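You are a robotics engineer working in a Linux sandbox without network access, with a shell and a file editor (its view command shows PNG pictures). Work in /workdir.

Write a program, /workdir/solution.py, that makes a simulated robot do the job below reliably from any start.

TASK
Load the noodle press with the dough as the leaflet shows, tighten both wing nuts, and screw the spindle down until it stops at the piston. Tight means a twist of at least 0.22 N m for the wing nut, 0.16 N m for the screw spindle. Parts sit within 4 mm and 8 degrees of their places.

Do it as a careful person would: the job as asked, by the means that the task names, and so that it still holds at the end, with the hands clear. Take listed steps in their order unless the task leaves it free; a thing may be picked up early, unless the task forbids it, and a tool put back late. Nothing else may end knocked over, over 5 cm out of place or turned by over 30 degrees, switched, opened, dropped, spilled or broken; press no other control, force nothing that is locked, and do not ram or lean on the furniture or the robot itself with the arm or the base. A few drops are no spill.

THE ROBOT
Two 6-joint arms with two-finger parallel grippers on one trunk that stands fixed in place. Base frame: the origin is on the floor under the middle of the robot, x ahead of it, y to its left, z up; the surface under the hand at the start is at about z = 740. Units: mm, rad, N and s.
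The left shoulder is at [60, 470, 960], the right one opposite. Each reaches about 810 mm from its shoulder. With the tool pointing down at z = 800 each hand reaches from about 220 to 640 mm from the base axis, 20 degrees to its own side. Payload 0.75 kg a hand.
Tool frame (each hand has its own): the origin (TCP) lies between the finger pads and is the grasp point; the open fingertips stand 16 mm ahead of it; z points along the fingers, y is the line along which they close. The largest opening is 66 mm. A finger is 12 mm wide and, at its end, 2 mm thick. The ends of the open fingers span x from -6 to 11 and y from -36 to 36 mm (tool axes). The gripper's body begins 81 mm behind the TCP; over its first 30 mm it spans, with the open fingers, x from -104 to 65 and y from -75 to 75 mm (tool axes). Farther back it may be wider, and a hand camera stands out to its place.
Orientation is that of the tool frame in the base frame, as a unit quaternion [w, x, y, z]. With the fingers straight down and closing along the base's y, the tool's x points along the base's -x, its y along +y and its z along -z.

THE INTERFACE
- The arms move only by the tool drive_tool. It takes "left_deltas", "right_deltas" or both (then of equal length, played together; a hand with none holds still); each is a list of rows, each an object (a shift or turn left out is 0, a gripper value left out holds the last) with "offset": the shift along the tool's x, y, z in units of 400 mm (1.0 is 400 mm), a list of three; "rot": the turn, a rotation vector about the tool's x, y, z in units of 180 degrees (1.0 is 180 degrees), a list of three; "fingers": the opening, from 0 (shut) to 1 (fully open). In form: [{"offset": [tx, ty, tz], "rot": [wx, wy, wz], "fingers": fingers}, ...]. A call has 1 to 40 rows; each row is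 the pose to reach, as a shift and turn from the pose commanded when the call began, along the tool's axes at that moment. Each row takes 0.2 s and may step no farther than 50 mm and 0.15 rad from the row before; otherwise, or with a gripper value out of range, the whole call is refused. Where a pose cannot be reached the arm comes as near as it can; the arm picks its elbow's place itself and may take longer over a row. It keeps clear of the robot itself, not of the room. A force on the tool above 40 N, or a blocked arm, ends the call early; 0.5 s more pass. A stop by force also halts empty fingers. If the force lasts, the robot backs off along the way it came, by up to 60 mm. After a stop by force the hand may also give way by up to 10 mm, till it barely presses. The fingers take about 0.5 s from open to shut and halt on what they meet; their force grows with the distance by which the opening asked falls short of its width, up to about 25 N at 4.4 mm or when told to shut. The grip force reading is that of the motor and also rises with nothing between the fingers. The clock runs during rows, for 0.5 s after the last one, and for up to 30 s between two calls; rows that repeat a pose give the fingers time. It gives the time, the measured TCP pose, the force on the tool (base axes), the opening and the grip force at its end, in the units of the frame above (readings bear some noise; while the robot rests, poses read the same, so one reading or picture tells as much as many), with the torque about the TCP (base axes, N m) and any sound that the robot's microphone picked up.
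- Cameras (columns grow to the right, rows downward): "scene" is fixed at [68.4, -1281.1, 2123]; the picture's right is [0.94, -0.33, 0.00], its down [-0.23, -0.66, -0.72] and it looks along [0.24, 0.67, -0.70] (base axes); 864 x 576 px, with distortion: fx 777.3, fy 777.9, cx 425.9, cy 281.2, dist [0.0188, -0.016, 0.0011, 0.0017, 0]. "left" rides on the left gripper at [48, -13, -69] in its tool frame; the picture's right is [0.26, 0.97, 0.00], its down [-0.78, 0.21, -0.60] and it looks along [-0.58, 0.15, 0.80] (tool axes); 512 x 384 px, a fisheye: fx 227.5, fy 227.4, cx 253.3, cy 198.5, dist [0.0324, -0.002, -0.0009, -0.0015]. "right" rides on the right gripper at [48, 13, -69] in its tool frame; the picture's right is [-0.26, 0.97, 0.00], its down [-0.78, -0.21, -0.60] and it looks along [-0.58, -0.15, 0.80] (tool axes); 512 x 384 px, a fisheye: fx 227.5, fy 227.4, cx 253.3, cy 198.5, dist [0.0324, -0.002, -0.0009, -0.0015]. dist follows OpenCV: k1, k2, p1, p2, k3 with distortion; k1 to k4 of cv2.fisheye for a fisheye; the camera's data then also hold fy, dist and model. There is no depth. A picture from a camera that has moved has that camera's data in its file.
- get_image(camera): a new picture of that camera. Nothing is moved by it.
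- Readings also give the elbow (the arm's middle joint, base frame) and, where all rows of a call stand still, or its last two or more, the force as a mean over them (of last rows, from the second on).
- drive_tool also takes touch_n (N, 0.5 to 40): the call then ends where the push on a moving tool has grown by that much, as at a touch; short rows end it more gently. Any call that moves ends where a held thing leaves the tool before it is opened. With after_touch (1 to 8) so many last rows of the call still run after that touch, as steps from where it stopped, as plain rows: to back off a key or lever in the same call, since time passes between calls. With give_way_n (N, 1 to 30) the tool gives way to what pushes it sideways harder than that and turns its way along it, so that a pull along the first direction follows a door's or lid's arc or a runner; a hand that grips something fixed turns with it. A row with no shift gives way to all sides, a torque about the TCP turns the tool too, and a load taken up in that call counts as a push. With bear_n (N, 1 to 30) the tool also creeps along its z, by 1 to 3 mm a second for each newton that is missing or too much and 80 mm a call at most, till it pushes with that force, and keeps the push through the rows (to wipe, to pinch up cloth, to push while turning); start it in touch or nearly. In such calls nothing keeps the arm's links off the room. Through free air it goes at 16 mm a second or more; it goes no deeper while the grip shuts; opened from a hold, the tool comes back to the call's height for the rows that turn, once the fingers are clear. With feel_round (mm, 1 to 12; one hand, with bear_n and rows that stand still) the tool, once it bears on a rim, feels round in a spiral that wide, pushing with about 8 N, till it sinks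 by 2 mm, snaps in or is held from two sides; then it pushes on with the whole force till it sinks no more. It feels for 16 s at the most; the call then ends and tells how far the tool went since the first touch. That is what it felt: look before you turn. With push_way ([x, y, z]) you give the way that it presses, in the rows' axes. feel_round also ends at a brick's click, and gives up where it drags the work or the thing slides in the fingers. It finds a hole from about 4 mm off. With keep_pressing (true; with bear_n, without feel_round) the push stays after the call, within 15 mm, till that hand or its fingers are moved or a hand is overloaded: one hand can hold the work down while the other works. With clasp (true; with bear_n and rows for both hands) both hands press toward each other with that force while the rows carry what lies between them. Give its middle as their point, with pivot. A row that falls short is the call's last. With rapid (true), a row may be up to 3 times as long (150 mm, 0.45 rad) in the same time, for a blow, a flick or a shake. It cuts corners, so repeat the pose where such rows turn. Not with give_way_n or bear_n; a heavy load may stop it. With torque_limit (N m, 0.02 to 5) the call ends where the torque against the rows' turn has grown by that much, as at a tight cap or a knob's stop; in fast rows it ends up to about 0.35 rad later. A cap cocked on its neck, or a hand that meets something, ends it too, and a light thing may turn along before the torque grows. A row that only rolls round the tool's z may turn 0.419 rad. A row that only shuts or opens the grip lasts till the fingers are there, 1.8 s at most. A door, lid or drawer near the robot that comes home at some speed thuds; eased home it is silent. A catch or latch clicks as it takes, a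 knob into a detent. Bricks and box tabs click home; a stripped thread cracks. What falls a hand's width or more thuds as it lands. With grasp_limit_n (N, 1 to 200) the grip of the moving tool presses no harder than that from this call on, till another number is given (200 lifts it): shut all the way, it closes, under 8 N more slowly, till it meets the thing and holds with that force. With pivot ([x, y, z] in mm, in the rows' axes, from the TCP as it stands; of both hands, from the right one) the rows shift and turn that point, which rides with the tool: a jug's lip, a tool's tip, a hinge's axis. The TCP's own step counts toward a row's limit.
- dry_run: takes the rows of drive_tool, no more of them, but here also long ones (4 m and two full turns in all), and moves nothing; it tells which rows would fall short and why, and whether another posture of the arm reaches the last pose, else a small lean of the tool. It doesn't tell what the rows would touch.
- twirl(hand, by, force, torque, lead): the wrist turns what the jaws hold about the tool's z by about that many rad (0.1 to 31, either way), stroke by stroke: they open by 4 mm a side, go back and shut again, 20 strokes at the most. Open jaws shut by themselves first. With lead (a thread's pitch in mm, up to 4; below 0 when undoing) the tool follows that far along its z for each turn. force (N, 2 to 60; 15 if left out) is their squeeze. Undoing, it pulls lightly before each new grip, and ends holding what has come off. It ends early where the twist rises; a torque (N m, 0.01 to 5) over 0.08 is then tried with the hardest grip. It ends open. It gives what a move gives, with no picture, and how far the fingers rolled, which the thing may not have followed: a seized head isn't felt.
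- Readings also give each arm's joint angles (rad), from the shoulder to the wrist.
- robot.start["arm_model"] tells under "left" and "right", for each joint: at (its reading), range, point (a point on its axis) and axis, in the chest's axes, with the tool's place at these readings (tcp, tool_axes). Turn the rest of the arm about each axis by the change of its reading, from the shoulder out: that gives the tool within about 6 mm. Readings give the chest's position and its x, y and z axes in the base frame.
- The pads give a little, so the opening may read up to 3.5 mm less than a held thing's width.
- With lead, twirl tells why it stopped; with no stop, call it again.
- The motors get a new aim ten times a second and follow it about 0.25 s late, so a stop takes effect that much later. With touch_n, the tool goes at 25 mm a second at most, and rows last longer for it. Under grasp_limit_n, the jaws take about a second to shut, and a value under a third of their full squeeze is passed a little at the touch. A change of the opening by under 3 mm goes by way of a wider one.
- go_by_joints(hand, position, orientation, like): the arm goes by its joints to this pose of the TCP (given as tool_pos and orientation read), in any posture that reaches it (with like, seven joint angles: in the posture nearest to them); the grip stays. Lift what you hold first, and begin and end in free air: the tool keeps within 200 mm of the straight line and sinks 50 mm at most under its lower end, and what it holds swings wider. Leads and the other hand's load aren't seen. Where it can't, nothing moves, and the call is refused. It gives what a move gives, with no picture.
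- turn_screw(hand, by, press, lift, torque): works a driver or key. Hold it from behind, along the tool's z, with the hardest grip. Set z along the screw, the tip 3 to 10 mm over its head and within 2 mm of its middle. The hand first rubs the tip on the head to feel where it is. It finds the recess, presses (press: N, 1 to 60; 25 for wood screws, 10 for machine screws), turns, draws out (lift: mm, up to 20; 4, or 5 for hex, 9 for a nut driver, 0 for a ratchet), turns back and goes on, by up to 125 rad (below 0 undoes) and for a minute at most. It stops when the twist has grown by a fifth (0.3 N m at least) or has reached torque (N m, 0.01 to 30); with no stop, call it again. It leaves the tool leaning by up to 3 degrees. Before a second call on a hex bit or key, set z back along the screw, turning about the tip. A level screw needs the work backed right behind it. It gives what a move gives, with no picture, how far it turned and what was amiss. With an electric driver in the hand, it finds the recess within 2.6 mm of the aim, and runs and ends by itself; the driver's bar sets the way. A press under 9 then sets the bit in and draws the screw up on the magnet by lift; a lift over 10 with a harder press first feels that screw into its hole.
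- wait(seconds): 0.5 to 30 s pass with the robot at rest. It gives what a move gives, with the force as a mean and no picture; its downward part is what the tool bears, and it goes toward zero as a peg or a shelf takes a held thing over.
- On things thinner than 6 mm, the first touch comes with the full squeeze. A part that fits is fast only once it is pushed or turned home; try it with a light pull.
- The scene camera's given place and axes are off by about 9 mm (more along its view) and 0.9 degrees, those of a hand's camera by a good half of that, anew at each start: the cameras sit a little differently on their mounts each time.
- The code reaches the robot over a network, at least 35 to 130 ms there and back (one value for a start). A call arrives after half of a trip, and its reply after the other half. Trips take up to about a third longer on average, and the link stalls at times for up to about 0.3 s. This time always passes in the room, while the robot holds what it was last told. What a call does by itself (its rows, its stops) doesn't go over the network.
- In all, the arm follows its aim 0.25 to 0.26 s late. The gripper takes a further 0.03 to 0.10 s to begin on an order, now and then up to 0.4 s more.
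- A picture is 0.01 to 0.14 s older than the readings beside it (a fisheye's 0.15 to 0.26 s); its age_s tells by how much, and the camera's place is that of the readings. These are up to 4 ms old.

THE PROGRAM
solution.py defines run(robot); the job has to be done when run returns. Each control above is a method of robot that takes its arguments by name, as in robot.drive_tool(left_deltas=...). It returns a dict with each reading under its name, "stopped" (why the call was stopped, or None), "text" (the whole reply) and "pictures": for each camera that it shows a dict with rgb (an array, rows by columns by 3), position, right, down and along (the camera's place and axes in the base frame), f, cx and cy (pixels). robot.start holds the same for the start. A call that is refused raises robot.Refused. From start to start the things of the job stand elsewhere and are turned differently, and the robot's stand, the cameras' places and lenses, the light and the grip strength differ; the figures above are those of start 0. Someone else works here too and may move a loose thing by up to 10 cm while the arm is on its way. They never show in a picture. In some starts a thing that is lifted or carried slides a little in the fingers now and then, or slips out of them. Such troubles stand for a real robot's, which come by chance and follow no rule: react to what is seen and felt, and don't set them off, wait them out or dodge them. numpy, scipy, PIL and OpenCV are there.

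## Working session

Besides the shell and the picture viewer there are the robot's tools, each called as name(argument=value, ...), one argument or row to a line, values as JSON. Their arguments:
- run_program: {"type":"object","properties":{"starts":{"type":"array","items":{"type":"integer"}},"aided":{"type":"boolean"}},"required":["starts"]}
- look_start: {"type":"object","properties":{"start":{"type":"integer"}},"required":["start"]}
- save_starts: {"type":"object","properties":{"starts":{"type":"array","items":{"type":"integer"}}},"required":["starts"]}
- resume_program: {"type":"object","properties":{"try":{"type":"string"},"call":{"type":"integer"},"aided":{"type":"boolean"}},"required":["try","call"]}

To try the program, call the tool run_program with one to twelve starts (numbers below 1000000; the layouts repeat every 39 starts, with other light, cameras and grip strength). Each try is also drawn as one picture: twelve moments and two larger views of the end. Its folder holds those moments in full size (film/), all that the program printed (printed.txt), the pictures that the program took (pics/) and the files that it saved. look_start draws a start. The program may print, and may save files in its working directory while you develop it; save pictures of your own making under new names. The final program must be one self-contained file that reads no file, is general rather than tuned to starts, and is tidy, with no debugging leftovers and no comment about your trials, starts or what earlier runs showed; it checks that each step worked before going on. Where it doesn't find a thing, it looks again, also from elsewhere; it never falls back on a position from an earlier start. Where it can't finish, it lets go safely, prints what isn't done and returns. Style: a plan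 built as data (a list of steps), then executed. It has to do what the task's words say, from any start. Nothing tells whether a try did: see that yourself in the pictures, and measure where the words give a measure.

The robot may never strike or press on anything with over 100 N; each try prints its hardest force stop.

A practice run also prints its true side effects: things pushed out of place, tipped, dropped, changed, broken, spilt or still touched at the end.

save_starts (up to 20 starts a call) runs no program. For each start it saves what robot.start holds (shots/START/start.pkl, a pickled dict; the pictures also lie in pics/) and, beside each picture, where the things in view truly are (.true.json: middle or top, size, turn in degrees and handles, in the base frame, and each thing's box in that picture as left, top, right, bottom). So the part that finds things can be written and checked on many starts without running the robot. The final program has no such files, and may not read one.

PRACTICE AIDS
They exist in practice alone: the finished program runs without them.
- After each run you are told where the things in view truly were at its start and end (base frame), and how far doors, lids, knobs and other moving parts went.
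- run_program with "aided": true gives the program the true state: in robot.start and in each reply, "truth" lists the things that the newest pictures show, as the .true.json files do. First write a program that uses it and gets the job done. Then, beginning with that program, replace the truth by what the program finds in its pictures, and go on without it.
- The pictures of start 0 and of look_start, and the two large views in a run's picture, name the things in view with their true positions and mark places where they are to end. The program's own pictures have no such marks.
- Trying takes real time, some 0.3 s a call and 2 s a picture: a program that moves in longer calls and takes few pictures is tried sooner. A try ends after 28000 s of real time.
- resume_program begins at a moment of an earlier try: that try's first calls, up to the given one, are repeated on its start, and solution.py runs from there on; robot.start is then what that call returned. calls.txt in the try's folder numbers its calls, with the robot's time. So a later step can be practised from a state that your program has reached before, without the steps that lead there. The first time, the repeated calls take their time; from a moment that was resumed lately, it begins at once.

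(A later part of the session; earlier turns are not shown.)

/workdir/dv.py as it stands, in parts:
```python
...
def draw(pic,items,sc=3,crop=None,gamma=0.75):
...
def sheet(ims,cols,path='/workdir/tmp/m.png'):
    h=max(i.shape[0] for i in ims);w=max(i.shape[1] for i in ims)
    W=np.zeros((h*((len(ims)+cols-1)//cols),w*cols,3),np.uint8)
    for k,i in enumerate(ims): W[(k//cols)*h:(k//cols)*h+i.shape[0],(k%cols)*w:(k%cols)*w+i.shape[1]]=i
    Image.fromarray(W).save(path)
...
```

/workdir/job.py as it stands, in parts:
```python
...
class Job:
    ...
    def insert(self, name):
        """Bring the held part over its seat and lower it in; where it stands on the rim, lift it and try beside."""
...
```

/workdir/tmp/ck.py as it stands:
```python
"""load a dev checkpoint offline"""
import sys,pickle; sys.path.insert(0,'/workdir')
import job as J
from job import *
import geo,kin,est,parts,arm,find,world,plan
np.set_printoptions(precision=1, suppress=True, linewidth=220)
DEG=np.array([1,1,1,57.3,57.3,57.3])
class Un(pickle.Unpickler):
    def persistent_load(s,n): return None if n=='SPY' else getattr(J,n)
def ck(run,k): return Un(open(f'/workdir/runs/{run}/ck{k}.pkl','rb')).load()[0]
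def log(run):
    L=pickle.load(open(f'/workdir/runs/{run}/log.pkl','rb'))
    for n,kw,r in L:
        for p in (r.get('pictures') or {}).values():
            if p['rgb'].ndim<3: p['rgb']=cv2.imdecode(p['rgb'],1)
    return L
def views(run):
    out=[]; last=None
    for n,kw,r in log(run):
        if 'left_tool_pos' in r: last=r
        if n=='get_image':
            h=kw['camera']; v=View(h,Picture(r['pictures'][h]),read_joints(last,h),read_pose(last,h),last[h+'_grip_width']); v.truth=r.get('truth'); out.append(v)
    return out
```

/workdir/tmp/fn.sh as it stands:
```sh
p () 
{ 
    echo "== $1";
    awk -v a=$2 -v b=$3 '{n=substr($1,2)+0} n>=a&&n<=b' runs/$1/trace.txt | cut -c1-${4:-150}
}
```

run_program(
  starts=[66,69,70,71,72,73,74,75,76,77,55,56],
  aided=true,
)

```text
start 66: the program ran to its end; ended at 198 s after 94 calls; force stops 0; side effects: none; picture: runs/036_start66/film.png
truly, at the start (base frame, mm): noodle disc middle [605.0, 245.0, 782.0], turned 61.0 degrees; press barrel middle [426.0, 99.0, 775.0], turned -38.0 degrees; rice dough roll middle [381.0, -83.0, 762.0], turned -74.0 degrees; piston middle [386.0, -173.0, 762.0], turned 121.0 degrees; bridge bar middle [552.0, -508.0, 750.0], turned 152.0 degrees; wing nut middle [372.0, -293.0, 752.0], turned 33.0 degrees; wing nut middle [452.0, -322.0, 752.0], turned 42.0 degrees; screw spindle middle [575.0, 193.0, 786.0], turned -29.0 degrees; press stand middle [544.0, -80.0, 844.0], turned -90.0 degrees; steel saucer middle [420.0, 240.0, 745.0], turned 90.0 degrees; parts block middle [590.0, 219.0, 760.0], turned -119.0 degrees
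truly, at the end (base frame, mm): noodle disc middle [514.0, -79.0, 834.0], turned 137.0 degrees; press barrel middle [426.0, 99.0, 775.0], turned -38.0 degrees; rice dough roll middle [381.0, -83.0, 762.0], turned -74.0 degrees; piston middle [386.0, -173.0, 762.0], turned 121.0 degrees; bridge bar middle [552.0, -508.0, 750.0], turned 152.0 degrees; wing nut middle [372.0, -293.0, 752.0], turned 33.0 degrees; wing nut middle [452.0, -322.0, 752.0], turned 42.0 degrees; screw spindle middle [575.0, 193.0, 786.0], turned -29.0 degrees; steel saucer middle [420.0, 240.0, 745.0], turned 90.0 degrees; parts block middle [590.0, 219.0, 760.0], turned -119.0 degrees; press stand middle [544.0, -78.0, 844.0], turned -90.0 degrees
  #62 trouble: the disc does not sit right
  #70 trouble: there is no room to take hold of the disc
  #78 trouble: there is no room to take hold of the disc
  #86 trouble: there is no room to take hold of the disc
FAILED lay the disc in the ring there is no room to take hold of the disc
0@0 1@4 2@33 end@94 t198 cpu33 pics39

start 69: the program ran to its end; ended at 999 s after 528 calls; force stops 0; side effects: none; picture: runs/036_start69/film.png
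truly, at the start (base frame, mm): noodle disc middle [487.0, 322.0, 782.0], turned 107.0 degrees; press barrel middle [391.0, 271.0, 775.0], turned -12.0 degrees; rice dough roll middle [299.0, 497.0, 762.0], turned -12.0 degrees; piston middle [511.0, -113.0, 762.0], turned 56.0 degrees; bridge bar middle [530.0, -282.0, 750.0], turned 121.0 degrees; wing nut middle [369.0, -144.0, 752.0], turned -42.0 degrees; wing nut middle [385.0, -314.0, 752.0], turned 32.0 degrees; screw spindle middle [505.0, 264.0, 786.0], turned 17.0 degrees; press stand middle [494.0, 70.0, 844.0], turned -90.0 degrees; parts block middle [496.0, 293.0, 760.0], turned -73.0 degrees; steel saucer middle [370.0, 390.0, 745.0], turned 90.0 degrees
truly, at the end (base frame, mm): press barrel middle [346.0, -68.0, 862.0], turned -27.0 degrees; piston middle [346.0, -69.0, 894.0], turned 91.0 degrees; bridge bar middle [347.0, -69.0, 931.0], turned 90.0 degrees; wing nut middle [347.0, -10.0, 947.0], turned -143.0 degrees; wing nut middle [347.0, -126.0, 947.0], turned 34.0 degrees; screw spindle middle [347.0, -69.0, 963.0], turned -41.0 degrees; press stand middle [371.0, -68.0, 844.0], turned -90.0 degrees; steel saucer middle [370.0, 390.0, 745.0], turned 90.0 degrees; parts block middle [495.0, 293.0, 760.0], turned -74.0 degrees
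  #498 trouble: the stand is not where it was
ouble=job.attempt(*step)
  File "solution.py", line 1934, in attempt
    action(self, *arguments)
    ~~~~~~^^^^^^^^^^^^^^^^^^
  File "solution.py", line 1889, in screw
    self.travel(hand, lifted(self.screw_grasp(name), 35))
                             ~~~~~~~~~~~~~~~~^^^^^^
  File "solution.py", line 1851, in screw_grasp
    part, tips = self.world.at(name), TABLE + THREADS[kind_of(name)].tips
                 ~~~~~~~~~~~~~^^^^^^
  File "solution.py", line 1006, in at
    return self.at('stand') @ self.riders[name] if name in self.riders else self.estimate.pose(self.slots[name])
           ~~~~~~~^^^^^^^^^
  File "solution.py", line 1006, in at
    return self.at('stand') @ self.riders[name] if name in self.riders else self.estimate.pose(self.slots[name])
                                                                                               ~~~~~~~~~~^^^^^^
KeyError: 'stand'

0@0 1@4 2@33 3@51 4@69 5@86 6@108 7@127 8@150 9@171 10@268 11@287 12@376 13@402 end@528 t993 cpu62 pics105

start 70: the program ran to its end; ended at 425 s after 205 calls; force stops 0; side effects: none; picture: runs/036_start70/film.png
truly, at the start (base frame, mm): noodle disc middle [637.0, 231.0, 782.0], turned 94.0 degrees; press barrel middle [542.0, 176.0, 775.0], turned -4.0 degrees; rice dough roll middle [486.0, 429.0, 762.0], turned -175.0 degrees; piston middle [305.0, -117.0, 762.0], turned 90.0 degrees; bridge bar middle [485.0, -288.0, 750.0], turned -66.0 degrees; wing nut middle [369.0, -189.0, 752.0], turned 25.0 degrees; wing nut middle [308.0, -344.0, 752.0], turned 105.0 degrees; screw spindle middle [642.0, 171.0, 786.0], turned 4.0 degrees; press stand middle [494.0, 20.0, 844.0], turned -90.0 degrees
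truly, at the end (base frame, mm): noodle disc middle [469.0, 21.0, 825.0], turned 168.0 degrees; press barrel middle [415.0, 288.0, 767.0], turned -26.0 degrees; rice dough roll middle [486.0, 429.0, 762.0], turned -175.0 degrees; piston middle [305.0, -117.0, 762.0], turned 90.0 degrees; bridge bar middle [485.0, -288.0, 750.0], turned -66.0 degrees; wing nut middle [369.0, -189.0, 752.0], turned 25.0 degrees; wing nut middle [308.0, -344.0, 752.0], turned 105.0 degrees; screw spindle middle [649.0, 168.0, 786.0], turned 11.0 degrees; steel saucer middle [363.0, 344.0, 745.0], turned 90.0 degrees; leaflet middle [702.0, -348.0, 873.0], turned -89.0 degrees
  #50 trouble: stopped in row 7 (left hand): the held thing left the tool; the commanded pose is now the measured one
  #63 trouble: stopped in row 10 (left hand): the held thing left the tool; the commanded pose is now the measured one
  #100 trouble: the barrel is not where it was
  #135 trouble: the barrel is not where it was
  #170 trouble: the barrel is not where it was
FAILED stand the barrel on the disc the barrel is not where it was
0@0 1@4 2@33 3@51 end@205 t425 cpu43 pics87

start 71: the program ran to its end; ended at 363 s after 182 calls; force stops 0; side effects: none; picture: runs/036_start71/film.png
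truly, at the start (base frame, mm): noodle disc middle [644.0, 332.0, 782.0], turned 60.0 degrees; press barrel middle [322.0, 331.0, 775.0], turned -21.0 degrees; rice dough roll middle [457.0, 269.0, 762.0], turned -10.0 degrees; piston middle [398.0, -13.0, 762.0], turned 92.0 degrees; bridge bar middle [507.0, -153.0, 750.0], turned 124.0 degrees; wing nut middle [350.0, -146.0, 752.0], turned -142.0 degrees; wing nut middle [337.0, -227.0, 752.0], turned 100.0 degrees; screw spindle middle [615.0, 280.0, 786.0], turned -30.0 degrees; press stand middle [544.0, 120.0, 844.0], turned -90.0 degrees; steel saucer middle [420.0, 440.0, 745.0], turned 90.0 degrees; parts block middle [629.0, 306.0, 760.0], turned -120.0 degrees
truly, at the end (base frame, mm): noodle disc middle [520.0, 119.0, 837.0], turned 180.0 degrees; press barrel middle [322.0, 331.0, 775.0], turned -21.0 degrees; rice dough roll middle [457.0, 269.0, 762.0], turned -10.0 degrees; piston middle [398.0, -13.0, 762.0], turned 92.0 degrees; bridge bar middle [507.0, -153.0, 750.0], turned 124.0 degrees; wing nut middle [350.0, -146.0, 752.0], turned -142.0 degrees; wing nut middle [337.0, -227.0, 752.0], turned 100.0 degrees; screw spindle middle [615.0, 280.0, 786.0], turned -30.0 degrees; press stand middle [544.0, 120.0, 844.0], turned -90.0 degrees; parts block middle [630.0, 306.0, 760.0], turned -120.0 degrees
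  #45 trouble: stopped in row 6 (left hand): the held thing left the tool; the commanded pose is now the measured one
  #85 trouble: the disc is not to be seen
  #117 trouble: the disc is not to be seen
  #149 trouble: the disc is not to be seen
FAILED lay the disc in the ring there is no room to take hold of the disc
0@0 1@4 2@33 end@182 t363 cpu42 pics81

start 72: the program ran to its end; ended at 995 s after 520 calls; force stops 0; side effects: none; picture: runs/036_start72/film.png
truly, at the start (base frame, mm): noodle disc middle [632.0, 303.0, 782.0], turned 117.0 degrees; press barrel middle [472.0, 229.0, 775.0], turned 8.0 degrees; rice dough roll middle [399.0, 104.0, 762.0], turned -114.0 degrees; piston middle [363.0, -62.0, 762.0], turned 122.0 degrees; bridge bar middle [600.0, -175.0, 750.0], turned -49.0 degrees; wing nut middle [332.0, -219.0, 752.0], turned 23.0 degrees; wing nut middle [416.0, -305.0, 752.0], turned -116.0 degrees; screw spindle middle [660.0, 249.0, 786.0], turned 27.0 degrees; press stand middle [544.0, 20.0, 844.0], turned -90.0 degrees; steel saucer middle [420.0, 340.0, 745.0], turned 90.0 degrees
truly, at the end (base frame, mm): press barrel middle [517.0, 19.0, 862.0], turned -16.0 degrees; piston middle [517.0, 20.0, 894.0], turned 157.0 degrees; bridge bar middle [516.0, 19.0, 931.0], turned -90.0 degrees; wing nut middle [517.0, -39.0, 947.0], turned -135.0 degrees; wing nut middle [516.0, 77.0, 947.0], turned -81.0 degrees; screw spindle middle [516.0, 19.0, 963.0], turned -104.0 degrees; parts block middle [645.0, 276.0, 760.0], turned -63.0 degrees
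  #270 trouble: the nut 2 is not to be made out in the fingers
0@0 1@4 2@33 3@52 4@71 5@88 6@110 7@130 8@149 9@168 10@258 11@280 12@378 13@402 14@500 15@518 end@520 t994 cpu60 pics97

start 73: the program ran to its end; ended at 943 s after 511 calls; force stops 0; side effects: none; picture: runs/036_start73/film.png
truly, at the start (base frame, mm): noodle disc middle [610.0, 343.0, 782.0], turned 96.0 degrees; press barrel middle [432.0, 7.0, 775.0], turned 81.0 degrees; rice dough roll middle [414.0, 121.0, 762.0], turned 3.0 degrees; piston middle [427.0, -148.0, 762.0], turned -167.0 degrees; bridge bar middle [624.0, -190.0, 750.0], turned -121.0 degrees; wing nut middle [497.0, -193.0, 752.0], turned -14.0 degrees; wing nut middle [485.0, -355.0, 752.0], turned 140.0 degrees; screw spindle middle [617.0, 284.0, 786.0], turned 6.0 degrees; press stand middle [594.0, 70.0, 844.0], turned -90.0 degrees
truly, at the end (base frame, mm): press barrel middle [565.0, 66.0, 862.0], turned 84.0 degrees; piston middle [565.0, 67.0, 894.0], turned -131.0 degrees; bridge bar middle [566.0, 67.0, 931.0], turned -90.0 degrees; wing nut middle [566.0, 124.0, 947.0], turned -109.0 degrees; wing nut middle [566.0, 8.0, 947.0], turned -145.0 degrees; screw spindle middle [566.0, 67.0, 963.0], turned -33.0 degrees; parts block middle [614.0, 314.0, 760.0], turned -84.0 degrees
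0@0 1@4 2@33 3@50 4@69 5@87 6@107 7@127 8@146 9@165 10@268 11@287 12@375 13@396 14@491 15@509 end@511 t943 cpu55 pics95

start 74: the program ran to its end; ended at 979 s after 523 calls; force stops 0; side effects: none; picture: runs/036_start74/film.png
truly, at the start (base frame, mm): noodle disc middle [648.0, 314.0, 782.0], turned 119.0 degrees; press barrel middle [415.0, -7.0, 775.0], turned -67.0 degrees; rice dough roll middle [397.0, 212.0, 762.0], turned -165.0 degrees; piston middle [459.0, -99.0, 762.0], turned -13.0 degrees; bridge bar middle [446.0, -324.0, 750.0], turned -3.0 degrees; wing nut middle [490.0, -216.0, 752.0], turned -82.0 degrees; wing nut middle [564.0, -348.0, 752.0], turned 109.0 degrees; screw spindle middle [677.0, 261.0, 786.0], turned 29.0 degrees; press stand middle [594.0, 20.0, 844.0], turned -90.0 degrees; steel saucer middle [470.0, 340.0, 745.0], turned 90.0 degrees
truly, at the end (base frame, mm): press barrel middle [570.0, 19.0, 862.0], turned -32.0 degrees; piston middle [569.0, 19.0, 894.0], turned 27.0 degrees; bridge bar middle [569.0, 17.0, 931.0], turned 93.0 degrees; wing nut middle [565.0, 76.0, 947.0], turned -80.0 degrees; wing nut middle [573.0, -40.0, 947.0], turned 36.0 degrees; screw spindle middle [569.0, 17.0, 963.0], turned -66.0 degrees; steel saucer middle [470.0, 340.0, 745.0], turned 90.0 degrees
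0@0 1@4 2@33 3@51 4@69 5@89 6@108 7@127 8@146 9@166 10@270 11@289 12@386 13@412 14@504 15@521 end@523 t979 cpu56 pics96

start 75: the program ran to its end; ended at 196 s after 83 calls; force stops 0; side effects: none; picture: runs/036_start75/film.png
truly, at the start (base frame, mm): noodle disc middle [523.0, 251.0, 782.0], turned 91.0 degrees; press barrel middle [347.0, -52.0, 775.0], turned -53.0 degrees; rice dough roll middle [484.0, 385.0, 762.0], turned -49.0 degrees; piston middle [296.0, -188.0, 762.0], turned 164.0 degrees; bridge bar middle [462.0, -277.0, 750.0], turned 22.0 degrees; wing nut middle [434.0, -127.0, 752.0], turned 59.0 degrees; wing nut middle [348.0, -329.0, 752.0], turned -110.0 degrees; screw spindle middle [525.0, 191.0, 786.0], turned 1.0 degrees; press stand middle [494.0, 20.0, 844.0], turned -90.0 degrees; steel saucer middle [370.0, 340.0, 745.0], turned 90.0 degrees; parts block middle [524.0, 221.0, 760.0], turned -89.0 degrees
truly, at the end (base frame, mm): noodle disc middle [523.0, 251.0, 782.0], turned 91.0 degrees; press barrel middle [347.0, -52.0, 775.0], turned -53.0 degrees; rice dough roll middle [484.0, 385.0, 762.0], turned -49.0 degrees; piston middle [296.0, -188.0, 762.0], turned 164.0 degrees; bridge bar middle [462.0, -277.0, 750.0], turned 22.0 degrees; wing nut middle [434.0, -127.0, 752.0], turned 59.0 degrees; wing nut middle [348.0, -329.0, 752.0], turned -110.0 degrees; screw spindle middle [525.0, 191.0, 786.0], turned 1.0 degrees; steel saucer middle [370.0, 340.0, 745.0], turned 90.0 degrees; parts block middle [524.0, 221.0, 760.0], turned -89.0 degrees; leaflet middle [685.0, -344.0, 873.0], turned -92.0 degrees
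  #39 trouble: the disc is not where it was
  #50 trouble: the disc is not where it was
  #61 trouble: the disc is not where it was
  #72 trouble: the disc is not where it was
FAILED lay the disc in the ring the disc is not where it was
0@0 1@4 2@33 end@83 t196 cpu31 pics36

start 76: the program ran to its end; ended at 984 s after 519 calls; force stops 0; side effects: none; picture: runs/036_start76/film.png
truly, at the start (base frame, mm): noodle disc middle [576.0, 388.0, 782.0], turned 68.0 degrees; press barrel middle [347.0, 239.0, 775.0], turned 145.0 degrees; rice dough roll middle [359.0, 47.0, 762.0], turned -112.0 degrees; piston middle [339.0, -118.0, 762.0], turned -88.0 degrees; bridge bar middle [581.0, -198.0, 750.0], turned 61.0 degrees; wing nut middle [328.0, -43.0, 752.0], turned -6.0 degrees; wing nut middle [363.0, -272.0, 752.0], turned -128.0 degrees; screw spindle middle [553.0, 332.0, 786.0], turned -22.0 degrees; press stand middle [494.0, 70.0, 844.0], turned -90.0 degrees; steel saucer middle [370.0, 390.0, 745.0], turned 90.0 degrees; parts block middle [565.0, 360.0, 760.0], turned -112.0 degrees
truly, at the end (base frame, mm): press barrel middle [466.0, 71.0, 862.0], turned 129.0 degrees; piston middle [466.0, 71.0, 894.0], turned 10.0 degrees; bridge bar middle [465.0, 71.0, 931.0], turned 91.0 degrees; wing nut middle [466.0, 13.0, 947.0], turned -141.0 degrees; wing nut middle [466.0, 129.0, 947.0], turned 69.0 degrees; screw spindle middle [465.0, 71.0, 963.0], turned -57.0 degrees; steel saucer middle [370.0, 390.0, 745.0], turned 90.0 degrees; parts block middle [564.0, 360.0, 760.0], turned -113.0 degrees; press stand middle [490.0, 71.0, 844.0], turned -90.0 degrees
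0@0 1@4 2@33 3@55 4@73 5@90 6@111 7@144 8@163 9@181 10@267 11@286 12@377 13@398 14@499 15@517 end@519 t984 cpu69 pics100

start 77: the program ran to its end; ended at 1080 s after 550 calls; force stops 0; side effects: none; picture: runs/036_start77/film.png
truly, at the start (base frame, mm): noodle disc middle [648.0, 213.0, 782.0], turned 85.0 degrees; press barrel middle [324.0, 71.0, 775.0], turned 119.0 degrees; rice dough roll middle [510.0, 371.0, 762.0], turned -33.0 degrees; piston middle [377.0, -212.0, 762.0], turned -156.0 degrees; bridge bar middle [500.0, -208.0, 750.0], turned -152.0 degrees; wing nut middle [342.0, -360.0, 752.0], turned 157.0 degrees; wing nut middle [596.0, -357.0, 752.0], turned -76.0 degrees; screw spindle middle [642.0, 154.0, 786.0], turned -5.0 degrees; press stand middle [544.0, -30.0, 844.0], turned -90.0 degrees; steel saucer middle [420.0, 290.0, 745.0], turned 90.0 degrees
truly, at the end (base frame, mm): press barrel middle [518.0, -32.0, 862.0], turned 102.0 degrees; piston middle [518.0, -32.0, 894.0], turned -83.0 degrees; bridge bar middle [518.0, -30.0, 931.0], turned 92.0 degrees; wing nut middle [515.0, 28.0, 947.0], turned -30.0 degrees; wing nut middle [520.0, -88.0, 947.0], turned -142.0 degrees; screw spindle middle [518.0, -30.0, 963.0], turned -68.0 degrees; steel saucer middle [420.0, 290.0, 745.0], turned 90.0 degrees
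  #78 trouble: the dough is not where it was
0@0 1@4 2@33 3@56 4@74 5@105 6@124 7@143 8@164 9@185 10@304 11@322 12@414 13@436 14@529 15@548 end@550 t1080 cpu59 pics101

start 55: the program ran to its end; ended at 354 s after 200 calls; force stops 0; side effects: none; picture: runs/036_start55/film.png
truly, at the start (base frame, mm): noodle disc middle [550.0, 204.0, 782.0], turned 117.0 degrees; press barrel middle [343.0, -52.0, 775.0], turned 82.0 degrees; rice dough roll middle [333.0, 103.0, 762.0], turned 120.0 degrees; piston middle [327.0, -211.0, 762.0], turned 66.0 degrees; bridge bar middle [522.0, -355.0, 750.0], turned 117.0 degrees; wing nut middle [298.0, -321.0, 752.0], turned -8.0 degrees; wing nut middle [430.0, -317.0, 752.0], turned 55.0 degrees; screw spindle middle [576.0, 150.0, 786.0], turned 27.0 degrees; press stand middle [494.0, -80.0, 844.0], turned -90.0 degrees; steel saucer middle [370.0, 240.0, 745.0], turned 90.0 degrees; leaflet middle [747.0, -269.0, 873.0], turned -81.0 degrees; parts block middle [563.0, 177.0, 760.0], turned -63.0 degrees
truly, at the end (base frame, mm): noodle disc middle [467.0, -79.0, 832.0], turned 102.0 degrees; press barrel middle [343.0, -52.0, 775.0], turned 82.0 degrees; rice dough roll middle [333.0, 103.0, 762.0], turned 120.0 degrees; piston middle [327.0, -211.0, 762.0], turned 66.0 degrees; bridge bar middle [522.0, -355.0, 750.0], turned 117.0 degrees; wing nut middle [298.0, -321.0, 752.0], turned -8.0 degrees; wing nut middle [430.0, -317.0, 752.0], turned 55.0 degrees; screw spindle middle [576.0, 150.0, 786.0], turned 27.0 degrees; steel saucer middle [370.0, 240.0, 745.0], turned 90.0 degrees; press stand middle [494.0, -80.0, 844.0], turned -90.0 degrees; parts block middle [563.0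, 177.0, 760.0], turned -63.0 degrees
  #63 trouble: the disc does not sit right
  #82 trouble: the disc is not where it was
  #120 trouble: the disc is not to be seen
  #161 trouble: the disc is not where it was
FAILED lay the disc in the ring the disc is not to be seen
0@0 1@4 2@33 end@200 t354 cpu36 pics75

start 56: the program ran to its end; ended at 1032 s after 558 calls; force stops 0; side effects: none; picture: runs/036_start56/film.png
truly, at the start (base frame, mm): noodle disc middle [450.0, 264.0, 782.0], turned 89.0 degrees; press barrel middle [580.0, 138.0, 775.0], turned 95.0 degrees; rice dough roll middle [379.0, 437.0, 762.0], turned 9.0 degrees; piston middle [283.0, 28.0, 762.0], turned -160.0 degrees; bridge bar middle [523.0, -366.0, 750.0], turned 68.0 degrees; wing nut middle [343.0, -148.0, 752.0], turned -87.0 degrees; wing nut middle [358.0, -208.0, 752.0], turned 18.0 degrees; screw spindle middle [448.0, 204.0, 786.0], turned -1.0 degrees; press stand middle [444.0, 20.0, 844.0], turned -90.0 degrees; parts block middle [449.0, 234.0, 760.0], turned -91.0 degrees; steel saucer middle [320.0, 340.0, 745.0], turned 90.0 degrees; leaflet middle [719.0, -264.0, 873.0], turned -92.0 degrees
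truly, at the end (base frame, mm): press barrel middle [423.0, 23.0, 862.0], turned 75.0 degrees; piston middle [423.0, 22.0, 894.0], turned -153.0 degrees; bridge bar middle [423.0, 22.0, 931.0], turned 91.0 degrees; wing nut middle [423.0, 80.0, 947.0], turned -105.0 degrees; wing nut middle [424.0, -36.0, 947.0], turned 41.0 degrees; screw spindle middle [423.0, 22.0, 963.0], turned -36.0 degrees; steel saucer middle [320.0, 340.0, 745.0], turned 90.0 degrees; parts block middle [448.0, 236.0, 760.0], turned -92.0 degrees; press stand middle [448.0, 22.0, 844.0], turned -89.0 degrees
  #72 trouble: the dough is not where it was
  #506 trouble: the stand is not where it was
0@0 1@4 2@33 3@51 4@69 5@97 6@122 7@140 8@159 9@179 10@261 11@280 12@370 13@411 14@536 15@556 end@558 t1032 cpu64 pics115
```

```bash
cd /workdir && . tmp/fn.sh; p 036_start66 36 54 170 | grep -v "sight stand"; p 036_start55 34 63 170 | grep -v "sight stand"; p 036_start75 34 51 170;  p 036_start71 34 53 170
```

```text
== 036_start66
#36 t80   sight disc p15 0.82 [605.2 252.1] -90.0 d [-1.   0.8] TRUE [605.0, 245.0] z40.0 yaw61.0 tilt0
#37 t83   alight hop30 [ 0.2  0.2 -0.7 -0.3  0.1  0.4] F [-8.5, 1.2, 3.5]
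#38 t83   sight disc p16 0.75 [603.7 250.7] -90.0 d [-1.5 -1.4] TRUE [605.0, 245.0] z40.0 yaw61.0 tilt0
#39 t86   alight hop10 [ 1.2  1.2  1.2 -0.1  0.3  0.3] F [-5.7, 1.1, 2.5]
#40 t87   grip [(51.5, 28.6)] F [[-8.1, 1.3, 3.2]]
#42 t89   held disc p17 0.67 0.41 0.74  d [-0.2  0.  -0.1 -0.1  0.1  0.3]  tilt 0.7 TRUE [603.0, 245.0] z73.0 yaw60.0 tilt1
#44 t97   held disc p18 0.16 0.49 0.7 MOVED d [-3.1 -0.   2.1 -2.6  0.5  5.2]  tilt 5.7 TRUE [516.0, -80.0] z118.0 yaw141.0 tilt6
#45 t99   alight hop10 [-0.3 -0.1 -1.4 -0.1 -0.1 -0. ] F [-1.4, 1.3, 2.1]
#46 t99   held disc p19 0.73 0.73 0.73  d [-0.4 -0.2  0.1 -0.  -0.1  0.1]  tilt 0.2 TRUE [513.0, -79.0] z108.0 yaw141.0 tilt1
#47 t102   alight hop10 [ 0.7 -0.3  1.9 -0.1  0.   0. ] F [-5.6, 8.7, 3.2]
#48 t104   alight hop10 [ 1.3 -0.   2.3  0.  -0.1 -0. ] F [-2.2, 5.3, 2.4]
#49 t106   alight hop10 [ 1.4 -1.6  1.4 -0.3 -0.2 -0.2] F [-5.5, 10.1, 3.3]
#50 t108   alight hop10 [ 0.8  0.1  2.6 -0.  -0.1  0.2] F [-4.8, 9.3, 2.5]
#51 t110   alight hop10 [-0.8  0.1  2.1 -0.2  0.  -0.1] F [-4.6, 8.2, 3.4]
#54 t112   rider disc p20 0.0 0.0 0.57 MOVED d [-6.  -1.  13.3 -5.2  1.7  0. ] [-6.  -1.  96.3] tilt 5.6 TRUE [514.0, -79.0] z68.0 yaw137.0 tilt39
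== 036_start55
#36 t79   sight disc p15 0.83 [547.4 204.5] -0.0 d [ 1.1 -0.7] TRUE [550.0, 204.0] z40.0 yaw117.0 tilt0
#37 t82   alight hop30 [-0.4 -0.9  0.1  0.1  0.1 -0.2] F [-3.5, 2.8, 2.6]
#38 t82   sight disc p16 0.71 [549.3 204.8] -0.0 d [2.  0.4] TRUE [550.0, 204.0] z40.0 yaw117.0 tilt0
#39 t84   alight hop10 [ 0.2 -0.9 -0.4 -0.3 -0.1 -0.2] F [-3.9, 2.8, 2.9]
#40 t85   grip [(51.4, 33.0)] F [[-2.7, 1.4, 2.2]]
#42 t87   held disc p17 0.59 0.64 0.61  d [-0.3  0.   0.1  0.   0.  -0. ]  tilt 0.1 TRUE [550.0, 204.0] z75.0 yaw117.0 tilt0
#44 t91   held disc p18 0.6 0.62 0.61  d [-0.3  0.   0.1  0.   0.  -0. ]  tilt 0.2 TRUE [466.0, -79.0] z121.0 yaw106.0 tilt0
#45 t94   alight hop10 [ 1.2  0.   1.  -0.1  0.1  0.1] F [-3.8, 8.4, 1.6]
#46 t94   held disc p19 0.6 0.69 0.63 MOVED d [-0.1  0.   0.1  0.2  0.7 -0.5]  tilt 1.1 TRUE [467.0, -80.0] z110.0 yaw106.0 tilt0
#47 t96   alight hop10 [ 1.1  0.5  0.4 -0.  -0.1  0. ] F [-1.6, 3.3, 1.3]
#48 t98   alight hop10 [ 0.7  2.3 -0.   0.5 -0.2 -0.1] F [-4.0, 8.6, 3.7]
#49 t100   alight hop10 [ 0.5  2.3  0.2  0.1 -0.   0.2] F [-3.8, 7.6, 3.4]
#50 t102   alight hop10 [ 0.4  0.3 -0.8  0.  -0.   0.2] F [-4.4, 10.1, 2.9]
#53 t105   rider disc p20 0.18 0.28 0.83 MOVED d [-3.1  1.3  8.   6.2 17.5 -0. ] [-3.1  1.3 91. ] tilt 18.5 TRUE [467.0, -79.0] z78.0 yaw103.0 tilt19
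#56 t111   rider disc p21 0.38 0.67 0.93 MOVED d [-3.4  0.9  6.9  4.9 16.3  0. ] [-3.4  0.9 89.9] tilt 17.0 TRUE [467.0, -79.0] z78.0 yaw103.0 tilt19
#59 t116   rider disc p22 0.27 0.45 0.92 MOVED d [-3.7 -1.6 -0.4  2.1  2.3 -0. ] [-3.7 -1.6 82.6] tilt 3.2 TRUE [467.0, -79.0] z78.0 yaw103.0 tilt19
#62 t123   rider disc p23 0.35 0.52 0.77 MOVED d [-3.7  1.5  8.7  5.9 17.   0. ] [-3.7  1.5 91.7] tilt 18.2 TRUE [467.0, -79.0] z78.0 yaw103.0 tilt19
#63 t125 RECOVER the disc does not sit right
== 036_start75
#36 t82   sight disc p15 0.46 [526.  243.7] 60.0 d [ 0.8 -2.5] TRUE [523.0, 251.0] z40.0 yaw91.0 tilt0
#37 t85   alight hop30 [ 1.3  1.   0.4  0.1 -0.   0.3] F [-8.1, 1.6, 2.3]
#38 t85   sight disc p16 0.21 [526.  243.7] 60.0 d [0. 0.] TRUE [523.0, 251.0] z40.0 yaw91.0 tilt0
#38 t85   sight disc p16 0.21 [526.  243.7] 60.0 d [0. 0.] TRUE [523.0, 251.0] z40.0 yaw91.0 tilt0
#39 t86 RECOVER the disc is not where it was
#45 t101   sight disc p19 0.95 [524.7 245.6] 0.0 d [0.7 1.6] TRUE [523.0, 251.0] z40.0 yaw91.0 tilt0
#45 t101   sight disc p19 0.95 [525.1 245.7] -0.0 d [0.3 0.2] TRUE [523.0, 251.0] z40.0 yaw91.0 tilt0
#45 t101   sight disc p19 0.95 [524.8 245.6] 0.0 d [-0.3 -0.2] TRUE [523.0, 251.0] z40.0 yaw91.0 tilt0
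#45 t101  find disc True
#45 t101  plan disc left merit 3.5 lean -49 side 0 yaw -180
#47 t108   sight disc p20 0.47 [526.5 244.1] 60.0 d [ 1.7 -1.4] TRUE [523.0, 251.0] z40.0 yaw91.0 tilt0
#48 t111   alight hop30 [1.5 0.7 0.9 0.  0.2 0.1] F [-10.0, 1.6, 2.7]
#49 t111   sight disc p21 0.22 [526.5 244.1] 60.0 d [0. 0.] TRUE [523.0, 251.0] z40.0 yaw91.0 tilt0
#49 t111   sight disc p21 0.19 [526.5 244.1] 60.0 d [0. 0.] TRUE [523.0, 251.0] z40.0 yaw91.0 tilt0
#50 t113 RECOVER the disc is not where it was
== 036_start71
#36 t86   sight disc p15 0.95 [651.2 326.1] 105.0 d [1.  1.2] TRUE [644.0, 332.0] z40.0 yaw60.0 tilt0
#37 t89   alight hop30 [ 1.1  0.1  1.1 -0.  -0.3 -0.2] F [-6.9, -0.9, 1.6]
#38 t89   sight disc p16 0.86 [650.3 326.1] 105.0 d [-0.9 -0. ] TRUE [644.0, 332.0] z40.0 yaw60.0 tilt0
#39 t90   grip [(51.3, 33.1)] F [[-3.9, -0.2, 3.1]]
#41 t92   held disc p17 0.88  d [-0.  -0.4  0.1  0.   0.1 -0. ]  tilt 0.2 TRUE [647.0, 334.0] z75.0 yaw61.0 tilt0
#43 t103 STOPPED stopped in row 6 (left hand): the held thing left the tool; the commanded pose is now the measured one
#45 t106 RECOVER stopped in row 6 (left hand): the held thing left the tool; the commanded pose is now the measured one
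#46 t106   sight stand p18 0.60 [522.  115.4] -0.9 d [0.5 0.1] 
#46 t106   rider disc p18 0.04 0.07 0.19 NONE tilt 0.1 TRUE [520.0, 119.0] z69.0 yaw180.0 tilt93
#50 t114   sight stand p19 0.69 [521.8 115.6] -0.9 d [-0.2  0.2] 
#50 t114   rider disc p19 0.0 0.04 0.15 NONE tilt 0.2 TRUE [520.0, 119.0] z69.0 yaw180.0 tilt93
#52 t118   sight stand p20 0.66 [522.3 115.2] -0.7 d [ 0.5 -0.4] 
#52 t118   rider disc p20 0.02 0.05 0.0 NONE tilt 0.2 TRUE [520.0, 119.0] z69.0 yaw180.0 tilt93
```

```bash
cd /workdir && . tmp/fn.sh; p 036_start70 34 101 170 | grep -v "sight stand"; p 036_start69 490 530 170 | head -30;  p 036_start56 500 536 170 | head -24
```

```text
== 036_start70
#36 t83   sight disc p15 0.79 [640.3 229.5] 105.0 d [-0.1  0.3] TRUE [637.0, 231.0] z40.0 yaw94.0 tilt0
#37 t86   alight hop30 [ 1.   1.1  1.6  0.  -0.2  0.1] F [-6.5, 1.0, 2.8]
#38 t86   sight disc p16 0.73 [639.8 230. ] 105.0 d [-0.6  0.6] TRUE [637.0, 231.0] z40.0 yaw94.0 tilt0
#39 t88   grip [(51.5, 32.7)] F [[-4.6, 1.0, 2.8]]
#41 t89   held disc p17 0.84  d [ 0.3 -0.1 -0.2 -0.   0.1 -0. ]  tilt 0.5 TRUE [637.0, 232.0] z71.0 yaw94.0 tilt0
#44 t101   held disc p18 0.96  d [-2.3 -0.1  1.3  0.  -0.3  0. ]  tilt 0.5 TRUE [470.0, 20.0] z117.0 yaw172.0 tilt2
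#45 t103   alight hop10 [-0.5  0.6  0.8 -0.2 -0.1 -0.2] F [0.9, -1.9, 1.2]
#46 t103   held disc p19 0.96  d [-2.4 -0.1  1.5  0.  -0.3  0. ]  tilt 0.1 TRUE [470.0, 20.0] z109.0 yaw172.0 tilt1
#47 t106   alight hop10 [-0.3  1.4 -3.1  0.2  0.2  0.2] F [-3.5, 5.6, 2.9]
#48 t108 STOPPED stopped in row 7 (left hand): the held thing left the tool; the commanded pose is now the measured one
#50 t111 RECOVER stopped in row 7 (left hand): the held thing left the tool; the commanded pose is now the measured one
#51 t111   rider disc p20 0.97  d [-0.6  0.5  0.3  0.  -0.1  0. ] [-0.6  0.5 83.3] tilt 0.2 TRUE [469.0, 21.0] z83.0 yaw168.0 tilt0
#51 t111 STEP 3 stand the barrel on the disc
#51 t111  plan barrel left merit 9.7 lean -14 side 0 yaw 110
#56 t125   sight barrel p21 0.82 [544.  174.9] 120.0 d [-1.2 -0.2] TRUE [542.0, 176.0] z0.0 yaw-4.0 tilt0
#57 t128   alight hop30 [ 0.5 -0.5  1.2  0.  -0.  -0.2] F [1.3, -0.4, 2.6]
#58 t128   sight barrel p22 0.68 [543.9 174.9] 120.0 d [-0.1  0. ] TRUE [542.0, 176.0] z0.0 yaw-4.0 tilt0
#59 t129   grip [(53.5, 33.1)] F [[-0.1, -1.1, 4.5]]
#61 t131   held barrel p23 0.69 0.68 0.68  d [-0.3  0.2 -0.2 -0.2 -0.5 -0.1]  tilt 1.4 TRUE [540.0, 178.0] z29.0 yaw-4.0 tilt1
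#62 t134 STOPPED stopped in row 10 (left hand): the held thing left the tool; the commanded pose is now the measured one
#63 t135 RECOVER stopped in row 10 (left hand): the held thing left the tool; the commanded pose is now the measured one
#71 t153  find barrel False
#96 t195   sight barrel p38 0.39 [416. 272.] 0.0 d [0. 0.] TRUE [415.0, 288.0] z-4.0 yaw-26.0 tilt90
#96 t195   sight barrel p38 0.28 [416. 272.] 0.0 d [0. 0.] TRUE [415.0, 288.0] z-4.0 yaw-26.0 tilt90
#96 t195   sight barrel p38 0.36 [416. 272.] 0.0 d [0. 0.] TRUE [415.0, 288.0] z-4.0 yaw-26.0 tilt90
#96 t195  find barrel True
#96 t195  plan barrel left merit 9.7 lean -14 side 0 yaw 110
#99 t206   sight barrel p39 0.12 [416. 272.] 120.0 d [0. 0.] TRUE [415.0, 288.0] z-4.0 yaw-26.0 tilt90
#99 t206   sight barrel p39 0.14 [416. 272.] 120.0 d [0. 0.] TRUE [415.0, 288.0] z-4.0 yaw-26.0 tilt90
#100 t208 RECOVER the barrel is not where it was
== 036_start69
#490 t940   grip [(18.3, 12.8)] F [[3.4, 3.7, 2.2]]
#491 t942   roll 3.15 stop True T [0.01, -0.07, -0.23] F [-0.7, 1.2, 0.9] miss [ 0. -0.  0.] w 17.9
#492 t942   grip [(17.5, 33.1)] F [[0.5, 1.8, 1.2]]
#493 t943   roll 0.12 stop False T [-0.02, 0.01, 0.37] F [1.7, 2.4, 1.4] miss [-0.1  0.1  0. ] w 17.5
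#494 t944   roll 0.03 stop False T [0.07, 0.06, 0.46] F [-2.7, -3.9, -0.3] miss [-0.2  0.2  0. ] w 17.5
#498 t948   sight stand p92 0.22 [353.  -69.1] 4.6 d [0. 0.] 
#498 t948   sight stand p92 0.26 [353.  -69.1] 4.6 d [0. 0.] 
#498 t948 RECOVER the stand is not where it was
#527 t993   sight stand p104 0.43 [351.3 -69.1] -120.5 d [-0.7 -1.1] 
#527 t993   sight stand p104 0.54 [351.6 -69.2] -120.4 d [ 0.4 -0.1] 
#527 t993   sight stand p104 0.61 [352.3 -69.5] -120.5 d [ 0.7 -0.3] 
#527 t993  find stand True
#527 t993   sight stand p104 0.43 [352.  -69.5] -120.5 d [-0.3 -0. ] 
#527 t993   sight stand p104 0.54 [352.1 -69.5] -120.5 d [ 0.1 -0. ] 
#527 t993   sight stand p104 0.60 [352.3 -69.6] -120.5 d [ 0.2 -0.1] 
#527 t993   sight stand p104 0.35 [352.3 -69.6] -120.5 d [0. 0.] 
#527 t993   sight stand p104 0.51 [352.4 -69.7] -120.5 d [ 0.1 -0.1] 
#527 t993   sight stand p104 0.35 [352.4 -69.7] -120.5 d [0. 0.] 
#527 t993   sight stand p104 0.60 [352.5 -69.6] -120.4 d [0.1 0.1] 
#527 t993   sight stand p104 0.79 [352.4 -69.5] -120.4 d [-0.   0.1] 
#527 t993   sight stand p104 0.26 [352.4 -69.5] -120.4 d [0. 0.] 
#528 t993   sight stand p105 0.34 [352.4 -69.5] -120.4 d [0. 0.] 
#528 t993   sight stand p105 0.33 [352.4 -69.5] -120.4 d [0. 0.] 
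== 036_start56
#500 t931   roll 3.16 stop True T [0.06, -0.01, -0.18] F [0.9, 2.5, 1.2] miss [0. 0. 0.] w 18.0
#501 t932   grip [(17.7, 26.9)] F [[0.4, 0.4, 1.7]]
#502 t933   roll 0.12 stop False T [0.08, -0.01, 0.42] F [-2.1, -4.4, -0.3] miss [-0.2  0.1  0. ] w 17.9
#506 t936   sight stand p98 0.32 [339.7 -63. ] 1.5 d [0. 0.] 
#506 t936   sight stand p98 0.30 [339.7 -63. ] 1.5 d [0. 0.] 
#506 t936 RECOVER the stand is not where it was
#535 t983   sight stand p110 0.73 [339.9 -61.5] -0.3 d [-0.1 -5.5] 
#535 t983   sight stand p110 0.85 [340.3 -62. ] -0.1 d [ 0.5 -0.5] 
#535 t983   sight stand p110 0.79 [340.3 -62.1] -0.1 d [-0.  -0.1] 
#535 t983  find stand True
#535 t983   sight stand p110 0.78 [340.2 -62.1] -0.1 d [-0.1  0. ] 
#535 t983   sight stand p110 0.79 [340.2 -62.1] -0.1 d [ 0. -0.] 
#535 t983   sight stand p110 0.85 [340.3 -62.2] -0.1 d [ 0.1 -0.1] 
#535 t983   sight stand p110 0.82 [340.3 -62.3] -0.1 d [ 0.  -0.1] 
#535 t983   sight stand p110 0.74 [340.3 -62.4] -0.1 d [ 0.  -0.1] 
#535 t983   sight stand p110 0.71 [340.4 -62.5] -0.1 d [ 0.1 -0.1] 
#535 t983   sight stand p110 0.91 [340.4 -62.4] -0.1 d [0. 0.] 
#535 t983   sight stand p110 0.83 [340.5 -62.4] -0.1 d [0. 0.] 
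#535 t983   sight stand p110 0.80 [340.4 -62.5] -0.2 d [-0.1 -0.1] 
#536 t983   sight stand p111 0.74 [339.4 -63.5] -0.2 d [-1. -1.] 
#536 t983   rider spindle p111 0.69 0.71 0.7  d [ 0.2  0.1 -0.9 -0.1  0.  20. ] [ -0.7  -0.2 178.6] tilt 0.0 TRUE [338.0, -61.0] z178.0 yaw-37.0 tilt0
#536 t983 STEP 14 slide the press back to its place
```

```bash
cd /workdir && cat > tmp/d1.py <<'E'
import sys; sys.path.insert(0,'/workdir/tmp')
from ck import *
from dv import draw, sheet
ims=[]
for run,ps in (('036_start75',(15,16)),('036_start71',(18,19)),('036_start55',(20,22))):
  V=views(run)
  for p in ps:
    v=V[p-1]; ims.append(draw(v.picture,[],1.3,[80,10,440,290]))
sheet(ims,2)
for run,n in (('036_start70',48),('036_start70',62),('036_start71',43),('035_start68',40),('035_start64',375),('035_start65',371),('036_start72',267)):
    L=log(run)
    for k in (n-1,n,n+1):
        r=L[k][2]; h='right' if '72' in run else 'left'
        if h+'_grip_width' in r: print(run,k,L[k][0],len(L[k][1].get(h+'_deltas',[])),r['time'],r[h+'_grip_width'],r[h+'_finger_force'],r[h+'_tool_pos'],(r.get('stopped') or '')[:30])
E
python3 tmp/d1.py
```

```text
036_start70 47 drive_tool 7 105.7 51.6 32.1 [463.9, 29.7, 847.8] 
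036_start70 48 drive_tool 7 108.0 0.0 26.0 [465.6, 28.1, 852.4] stopped in row 7 (left hand): 
036_start70 49 drive_tool 2 109.2 34.1 0.1 [464.7, 28.1, 851.8] 
036_start70 62 drive_tool 23 134.0 0.1 15.7 [507.7, 171.0, 1077.2] stopped in row 10 (left hand):
036_start70 63 drive_tool 2 135.3 34.1 0.1 [509.1, 171.8, 1072.6] 
036_start71 42 drive_tool 40 101.1 51.3 33.0 [451.6, 198.4, 888.5] 
036_start71 43 drive_tool 6 103.1 2.8 33.2 [518.3, 136.2, 870.1] stopped in row 6 (left hand): 
036_start71 44 drive_tool 2 104.7 34.1 0.0 [518.6, 136.2, 870.4] 
035_start68 39 drive_tool 2 87.8 51.8 32.8 [610.9, 309.0, 792.9] 
035_start68 40 drive_tool 5 89.9 0.1 26.0 [607.7, 309.6, 827.1] stopped in row 5 (left hand): 
035_start68 41 drive_tool 2 91.1 34.1 0.2 [607.6, 309.6, 827.2] 
035_start64 375 drive_tool 17 679.7 0.1 16.7 [530.4, 165.9, 851.4] stopped in row 1 (left hand): 
035_start64 376 drive_tool 2 681.0 34.1 0.0 [530.7, 165.7, 851.6] 
035_start65 370 drive_tool 2 673.2 17.7 32.5 [510.0, 376.4, 817.8] 
035_start65 371 drive_tool 5 674.7 0.2 26.0 [510.5, 376.1, 854.4] 
036_start72 266 drive_tool 5 509.1 17.2 33.4 [330.7, -225.3, 794.1] 
036_start72 268 drive_tool 23 514.6 17.2 33.0 [410.1, -154.1, 994.6] 
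```

View /workdir/tmp/m.png

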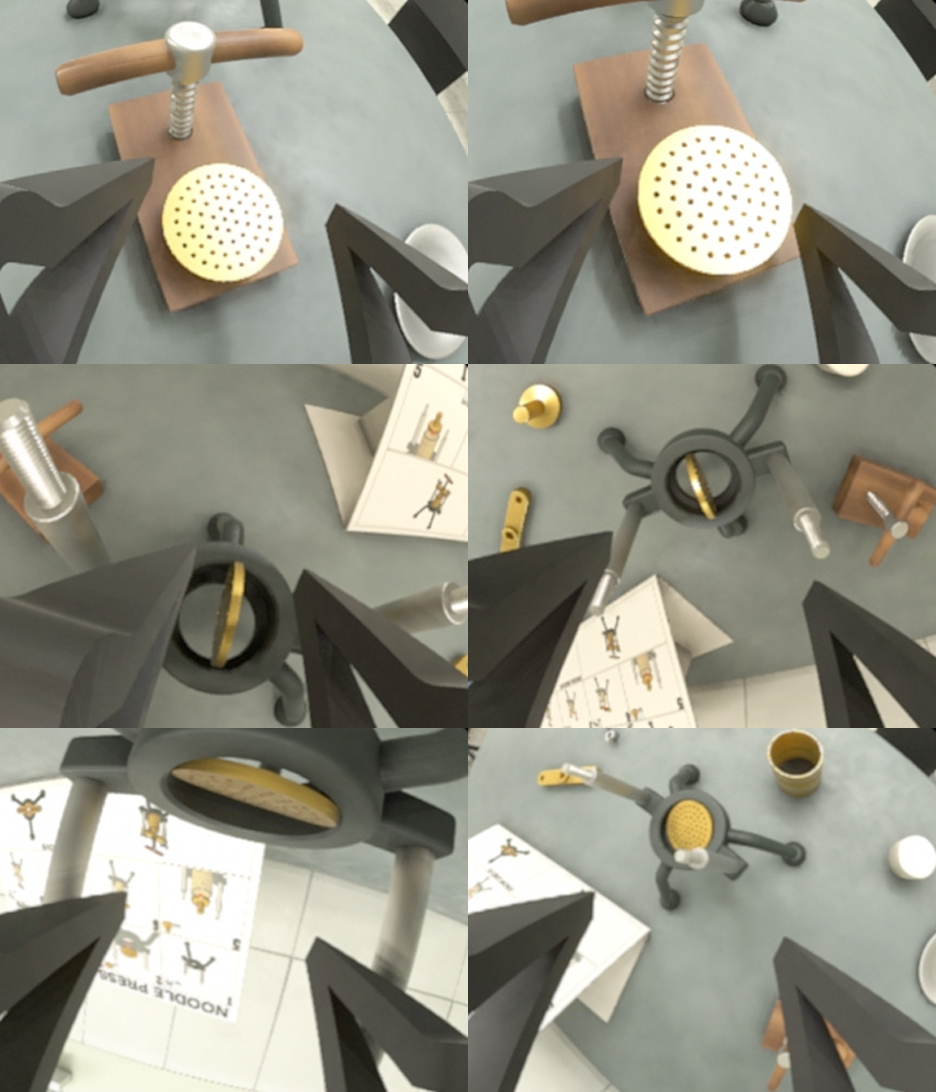

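```bash
cd /workdir && sed -n '110,224p' geo.py
```

```text
        angles = np.arange(self.round)[:, None] * 2 * math.pi / self.round
        out, along = np.cos(angles) * u + np.sin(angles) * v, np.cos(angles) * v - np.sin(angles) * u
        points, ways = [], []
        for rim in self.rims:
            for radius in (self.radius, self.bore):
                if radius:
                    points.append((self.a, self.b)[rim] + radius * out)
                    ways.append(along)
        flat = eye - self.a
        flat = flat - (flat @ self.axis) * self.axis
        cosine = min(self.radius / (np.linalg.norm(flat) + 1e-9), 1.0)
        steps = (np.arange(self.long)[:, None] + 0.5) / self.long * self.length * self.axis
        for sign in (-1, 1):
            side = cosine * unit(flat) + sign * math.sqrt(1 - cosine ** 2) * np.cross(self.axis, unit(flat))
            points.append(self.a + steps + self.radius * side)
            ways.append(np.tile(self.axis, (self.long, 1)))
        return np.vstack(points), np.vstack(ways)


class Ball:
    def __init__(self, stuff, centre, radius, count=24):
        self.stuff, self.centre, self.radius, self.count = stuff, np.array(centre, float), radius, count

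    def hit(self, eye, rays):
        start = eye - self.centre
        b = rays @ start
        square = b * b - start @ start + self.radius ** 2
        near = -b - np.sqrt(np.maximum(square, 0))
        return np.where((square > 0) & (near > 0), near, np.inf)

    def outline(self, eye):
        distance = np.linalg.norm(eye - self.centre)
        axis, sine = (eye - self.centre) / distance, min(self.radius / distance, 1.0)
        u = unit(np.cross(axis, [0.3, 0.9, 0.01]))
        v = np.cross(axis, u)
        angles = np.arange(self.count)[:, None] * 2 * math.pi / max(self.count, 1)
        out = np.cos(angles) * u + np.sin(angles) * v
        return self.centre + self.radius * (sine * axis + math.sqrt(1 - sine ** 2) * out), np.cross(axis, out)


class Hull:
    """The convex hull of some corners; lines are the (corner, corner, samples) that show as edges."""

    def __init__(self, stuff, corners, lines=()):
        self.stuff, self.corners = stuff, np.array(corners, float)
        self.faces = np.unique(np.round(ConvexHull(self.corners).equations, 6), axis=0)
        points, ways = [np.zeros((0, 3))], [np.zeros((0, 3))]
        for i, j, count in lines:
            a, b = self.corners[i], self.corners[j]
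            points.append(a + (np.arange(count)[:, None] + 0.5) / count * (b - a))
            ways.append(np.tile(unit(b - a), (count, 1)))
        self.points, self.ways = np.vstack(points), np.vstack(ways)

    def hit(self, eye, rays):
        height, climb = self.faces[:, :3] @ eye + self.faces[:, 3], rays @ self.faces[:, :3].T
        reach = -height / np.where(np.abs(climb) < 1e-9, 1e-9, climb)
        near = np.where(climb < 0, reach, -np.inf).max(axis=1)
        far = np.where(climb >= 0, reach, np.inf).min(axis=1)
        return np.where((near < far) & (near > 0), near, np.inf)

    def outline(self, eye):
        return self.points, self.ways


def box(stuff, low, high, counts=(0, 0, 0)):
    corners = [[(low, high)[k >> axis & 1][axis] for axis in range(3)] for k in range(8)]
    lines = [(k, k | 1 << axis, counts[axis]) for axis in range(3) for k in range(8) if counts[axis] and not k >> axis & 1]
    return Hull(stuff, corners, lines)


def cast(scene, eye, rays):
    """Depth and stuff of what each ray meets first; scene is a list of (solids, pose)."""
    depth, stuff = np.full(len(rays), np.inf), np.zeros(len(rays), int)
    for solids, pose in scene:
        own_eye, own_rays = carry(inverse(pose), eye), rays @ pose[:3, :3]
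        for solid in solids:
            reach = solid.hit(own_eye, own_rays)
            stuff = np.where(reach < depth, solid.stuff, stuff)
            depth = np.minimum(depth, reach)
    return depth, stuff


NOTHING, IRON, POST, STEEL, BRASS, DOUGH, WOOD, FINGER, SHINE = range(9)


# ---------------------------------------------------------------- pictures

class Picture:
    """A camera's picture with its lens; all geometry here is in the camera's own frame."""

    def __init__(self, shot):
        self.rgb = np.asarray(shot['rgb'])
        self.focus, self.middle = np.array([shot['f'], shot.get('fy', shot['f'])]), np.array([shot['cx'], shot['cy']])
        self.lens, self.fisheye = np.array(shot.get('dist', np.zeros(5)), float), shot.get('model') == 'fisheye'
        axes = Rotation.from_matrix(np.column_stack([shot['right'], shot['down'], shot['along']])).as_matrix()
        self.told = frame(shot['position'], axes)
        self.colour = cv2.GaussianBlur(self.rgb.astype(np.float32), (0, 0), 0.6)
        self.height, self.width = self.rgb.shape[:2]

    def pixels(self, points):
        points = np.atleast_2d(points)
        k = self.lens
        if self.fisheye:
            side = np.hypot(points[:, 0], points[:, 1]) + 1e-9
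            angle = np.arctan2(side, points[:, 2])
            s = np.minimum(angle, 1.6) ** 2
            flat = points[:, :2] * (angle * (1 + s * (k[0] + s * (k[1] + s * (k[2] + s * k[3])))) / side)[:, None]
        else:
            x, y = (points[:, :2] / np.maximum(points[:, 2:], 1e-6)).T
            s = np.minimum(x * x + y * y, 2.0)
            grow = 1 + s * (k[0] + s * (k[1] + s * k[4]))
            flat = np.column_stack([x * grow + 2 * k[2] * x * y + k[3] * (s + 2 * x * x),
                                    y * grow + 2 * k[3] * x * y + k[2] * (s + 2 * y * y)])
        return flat * self.focus + self.middle
```

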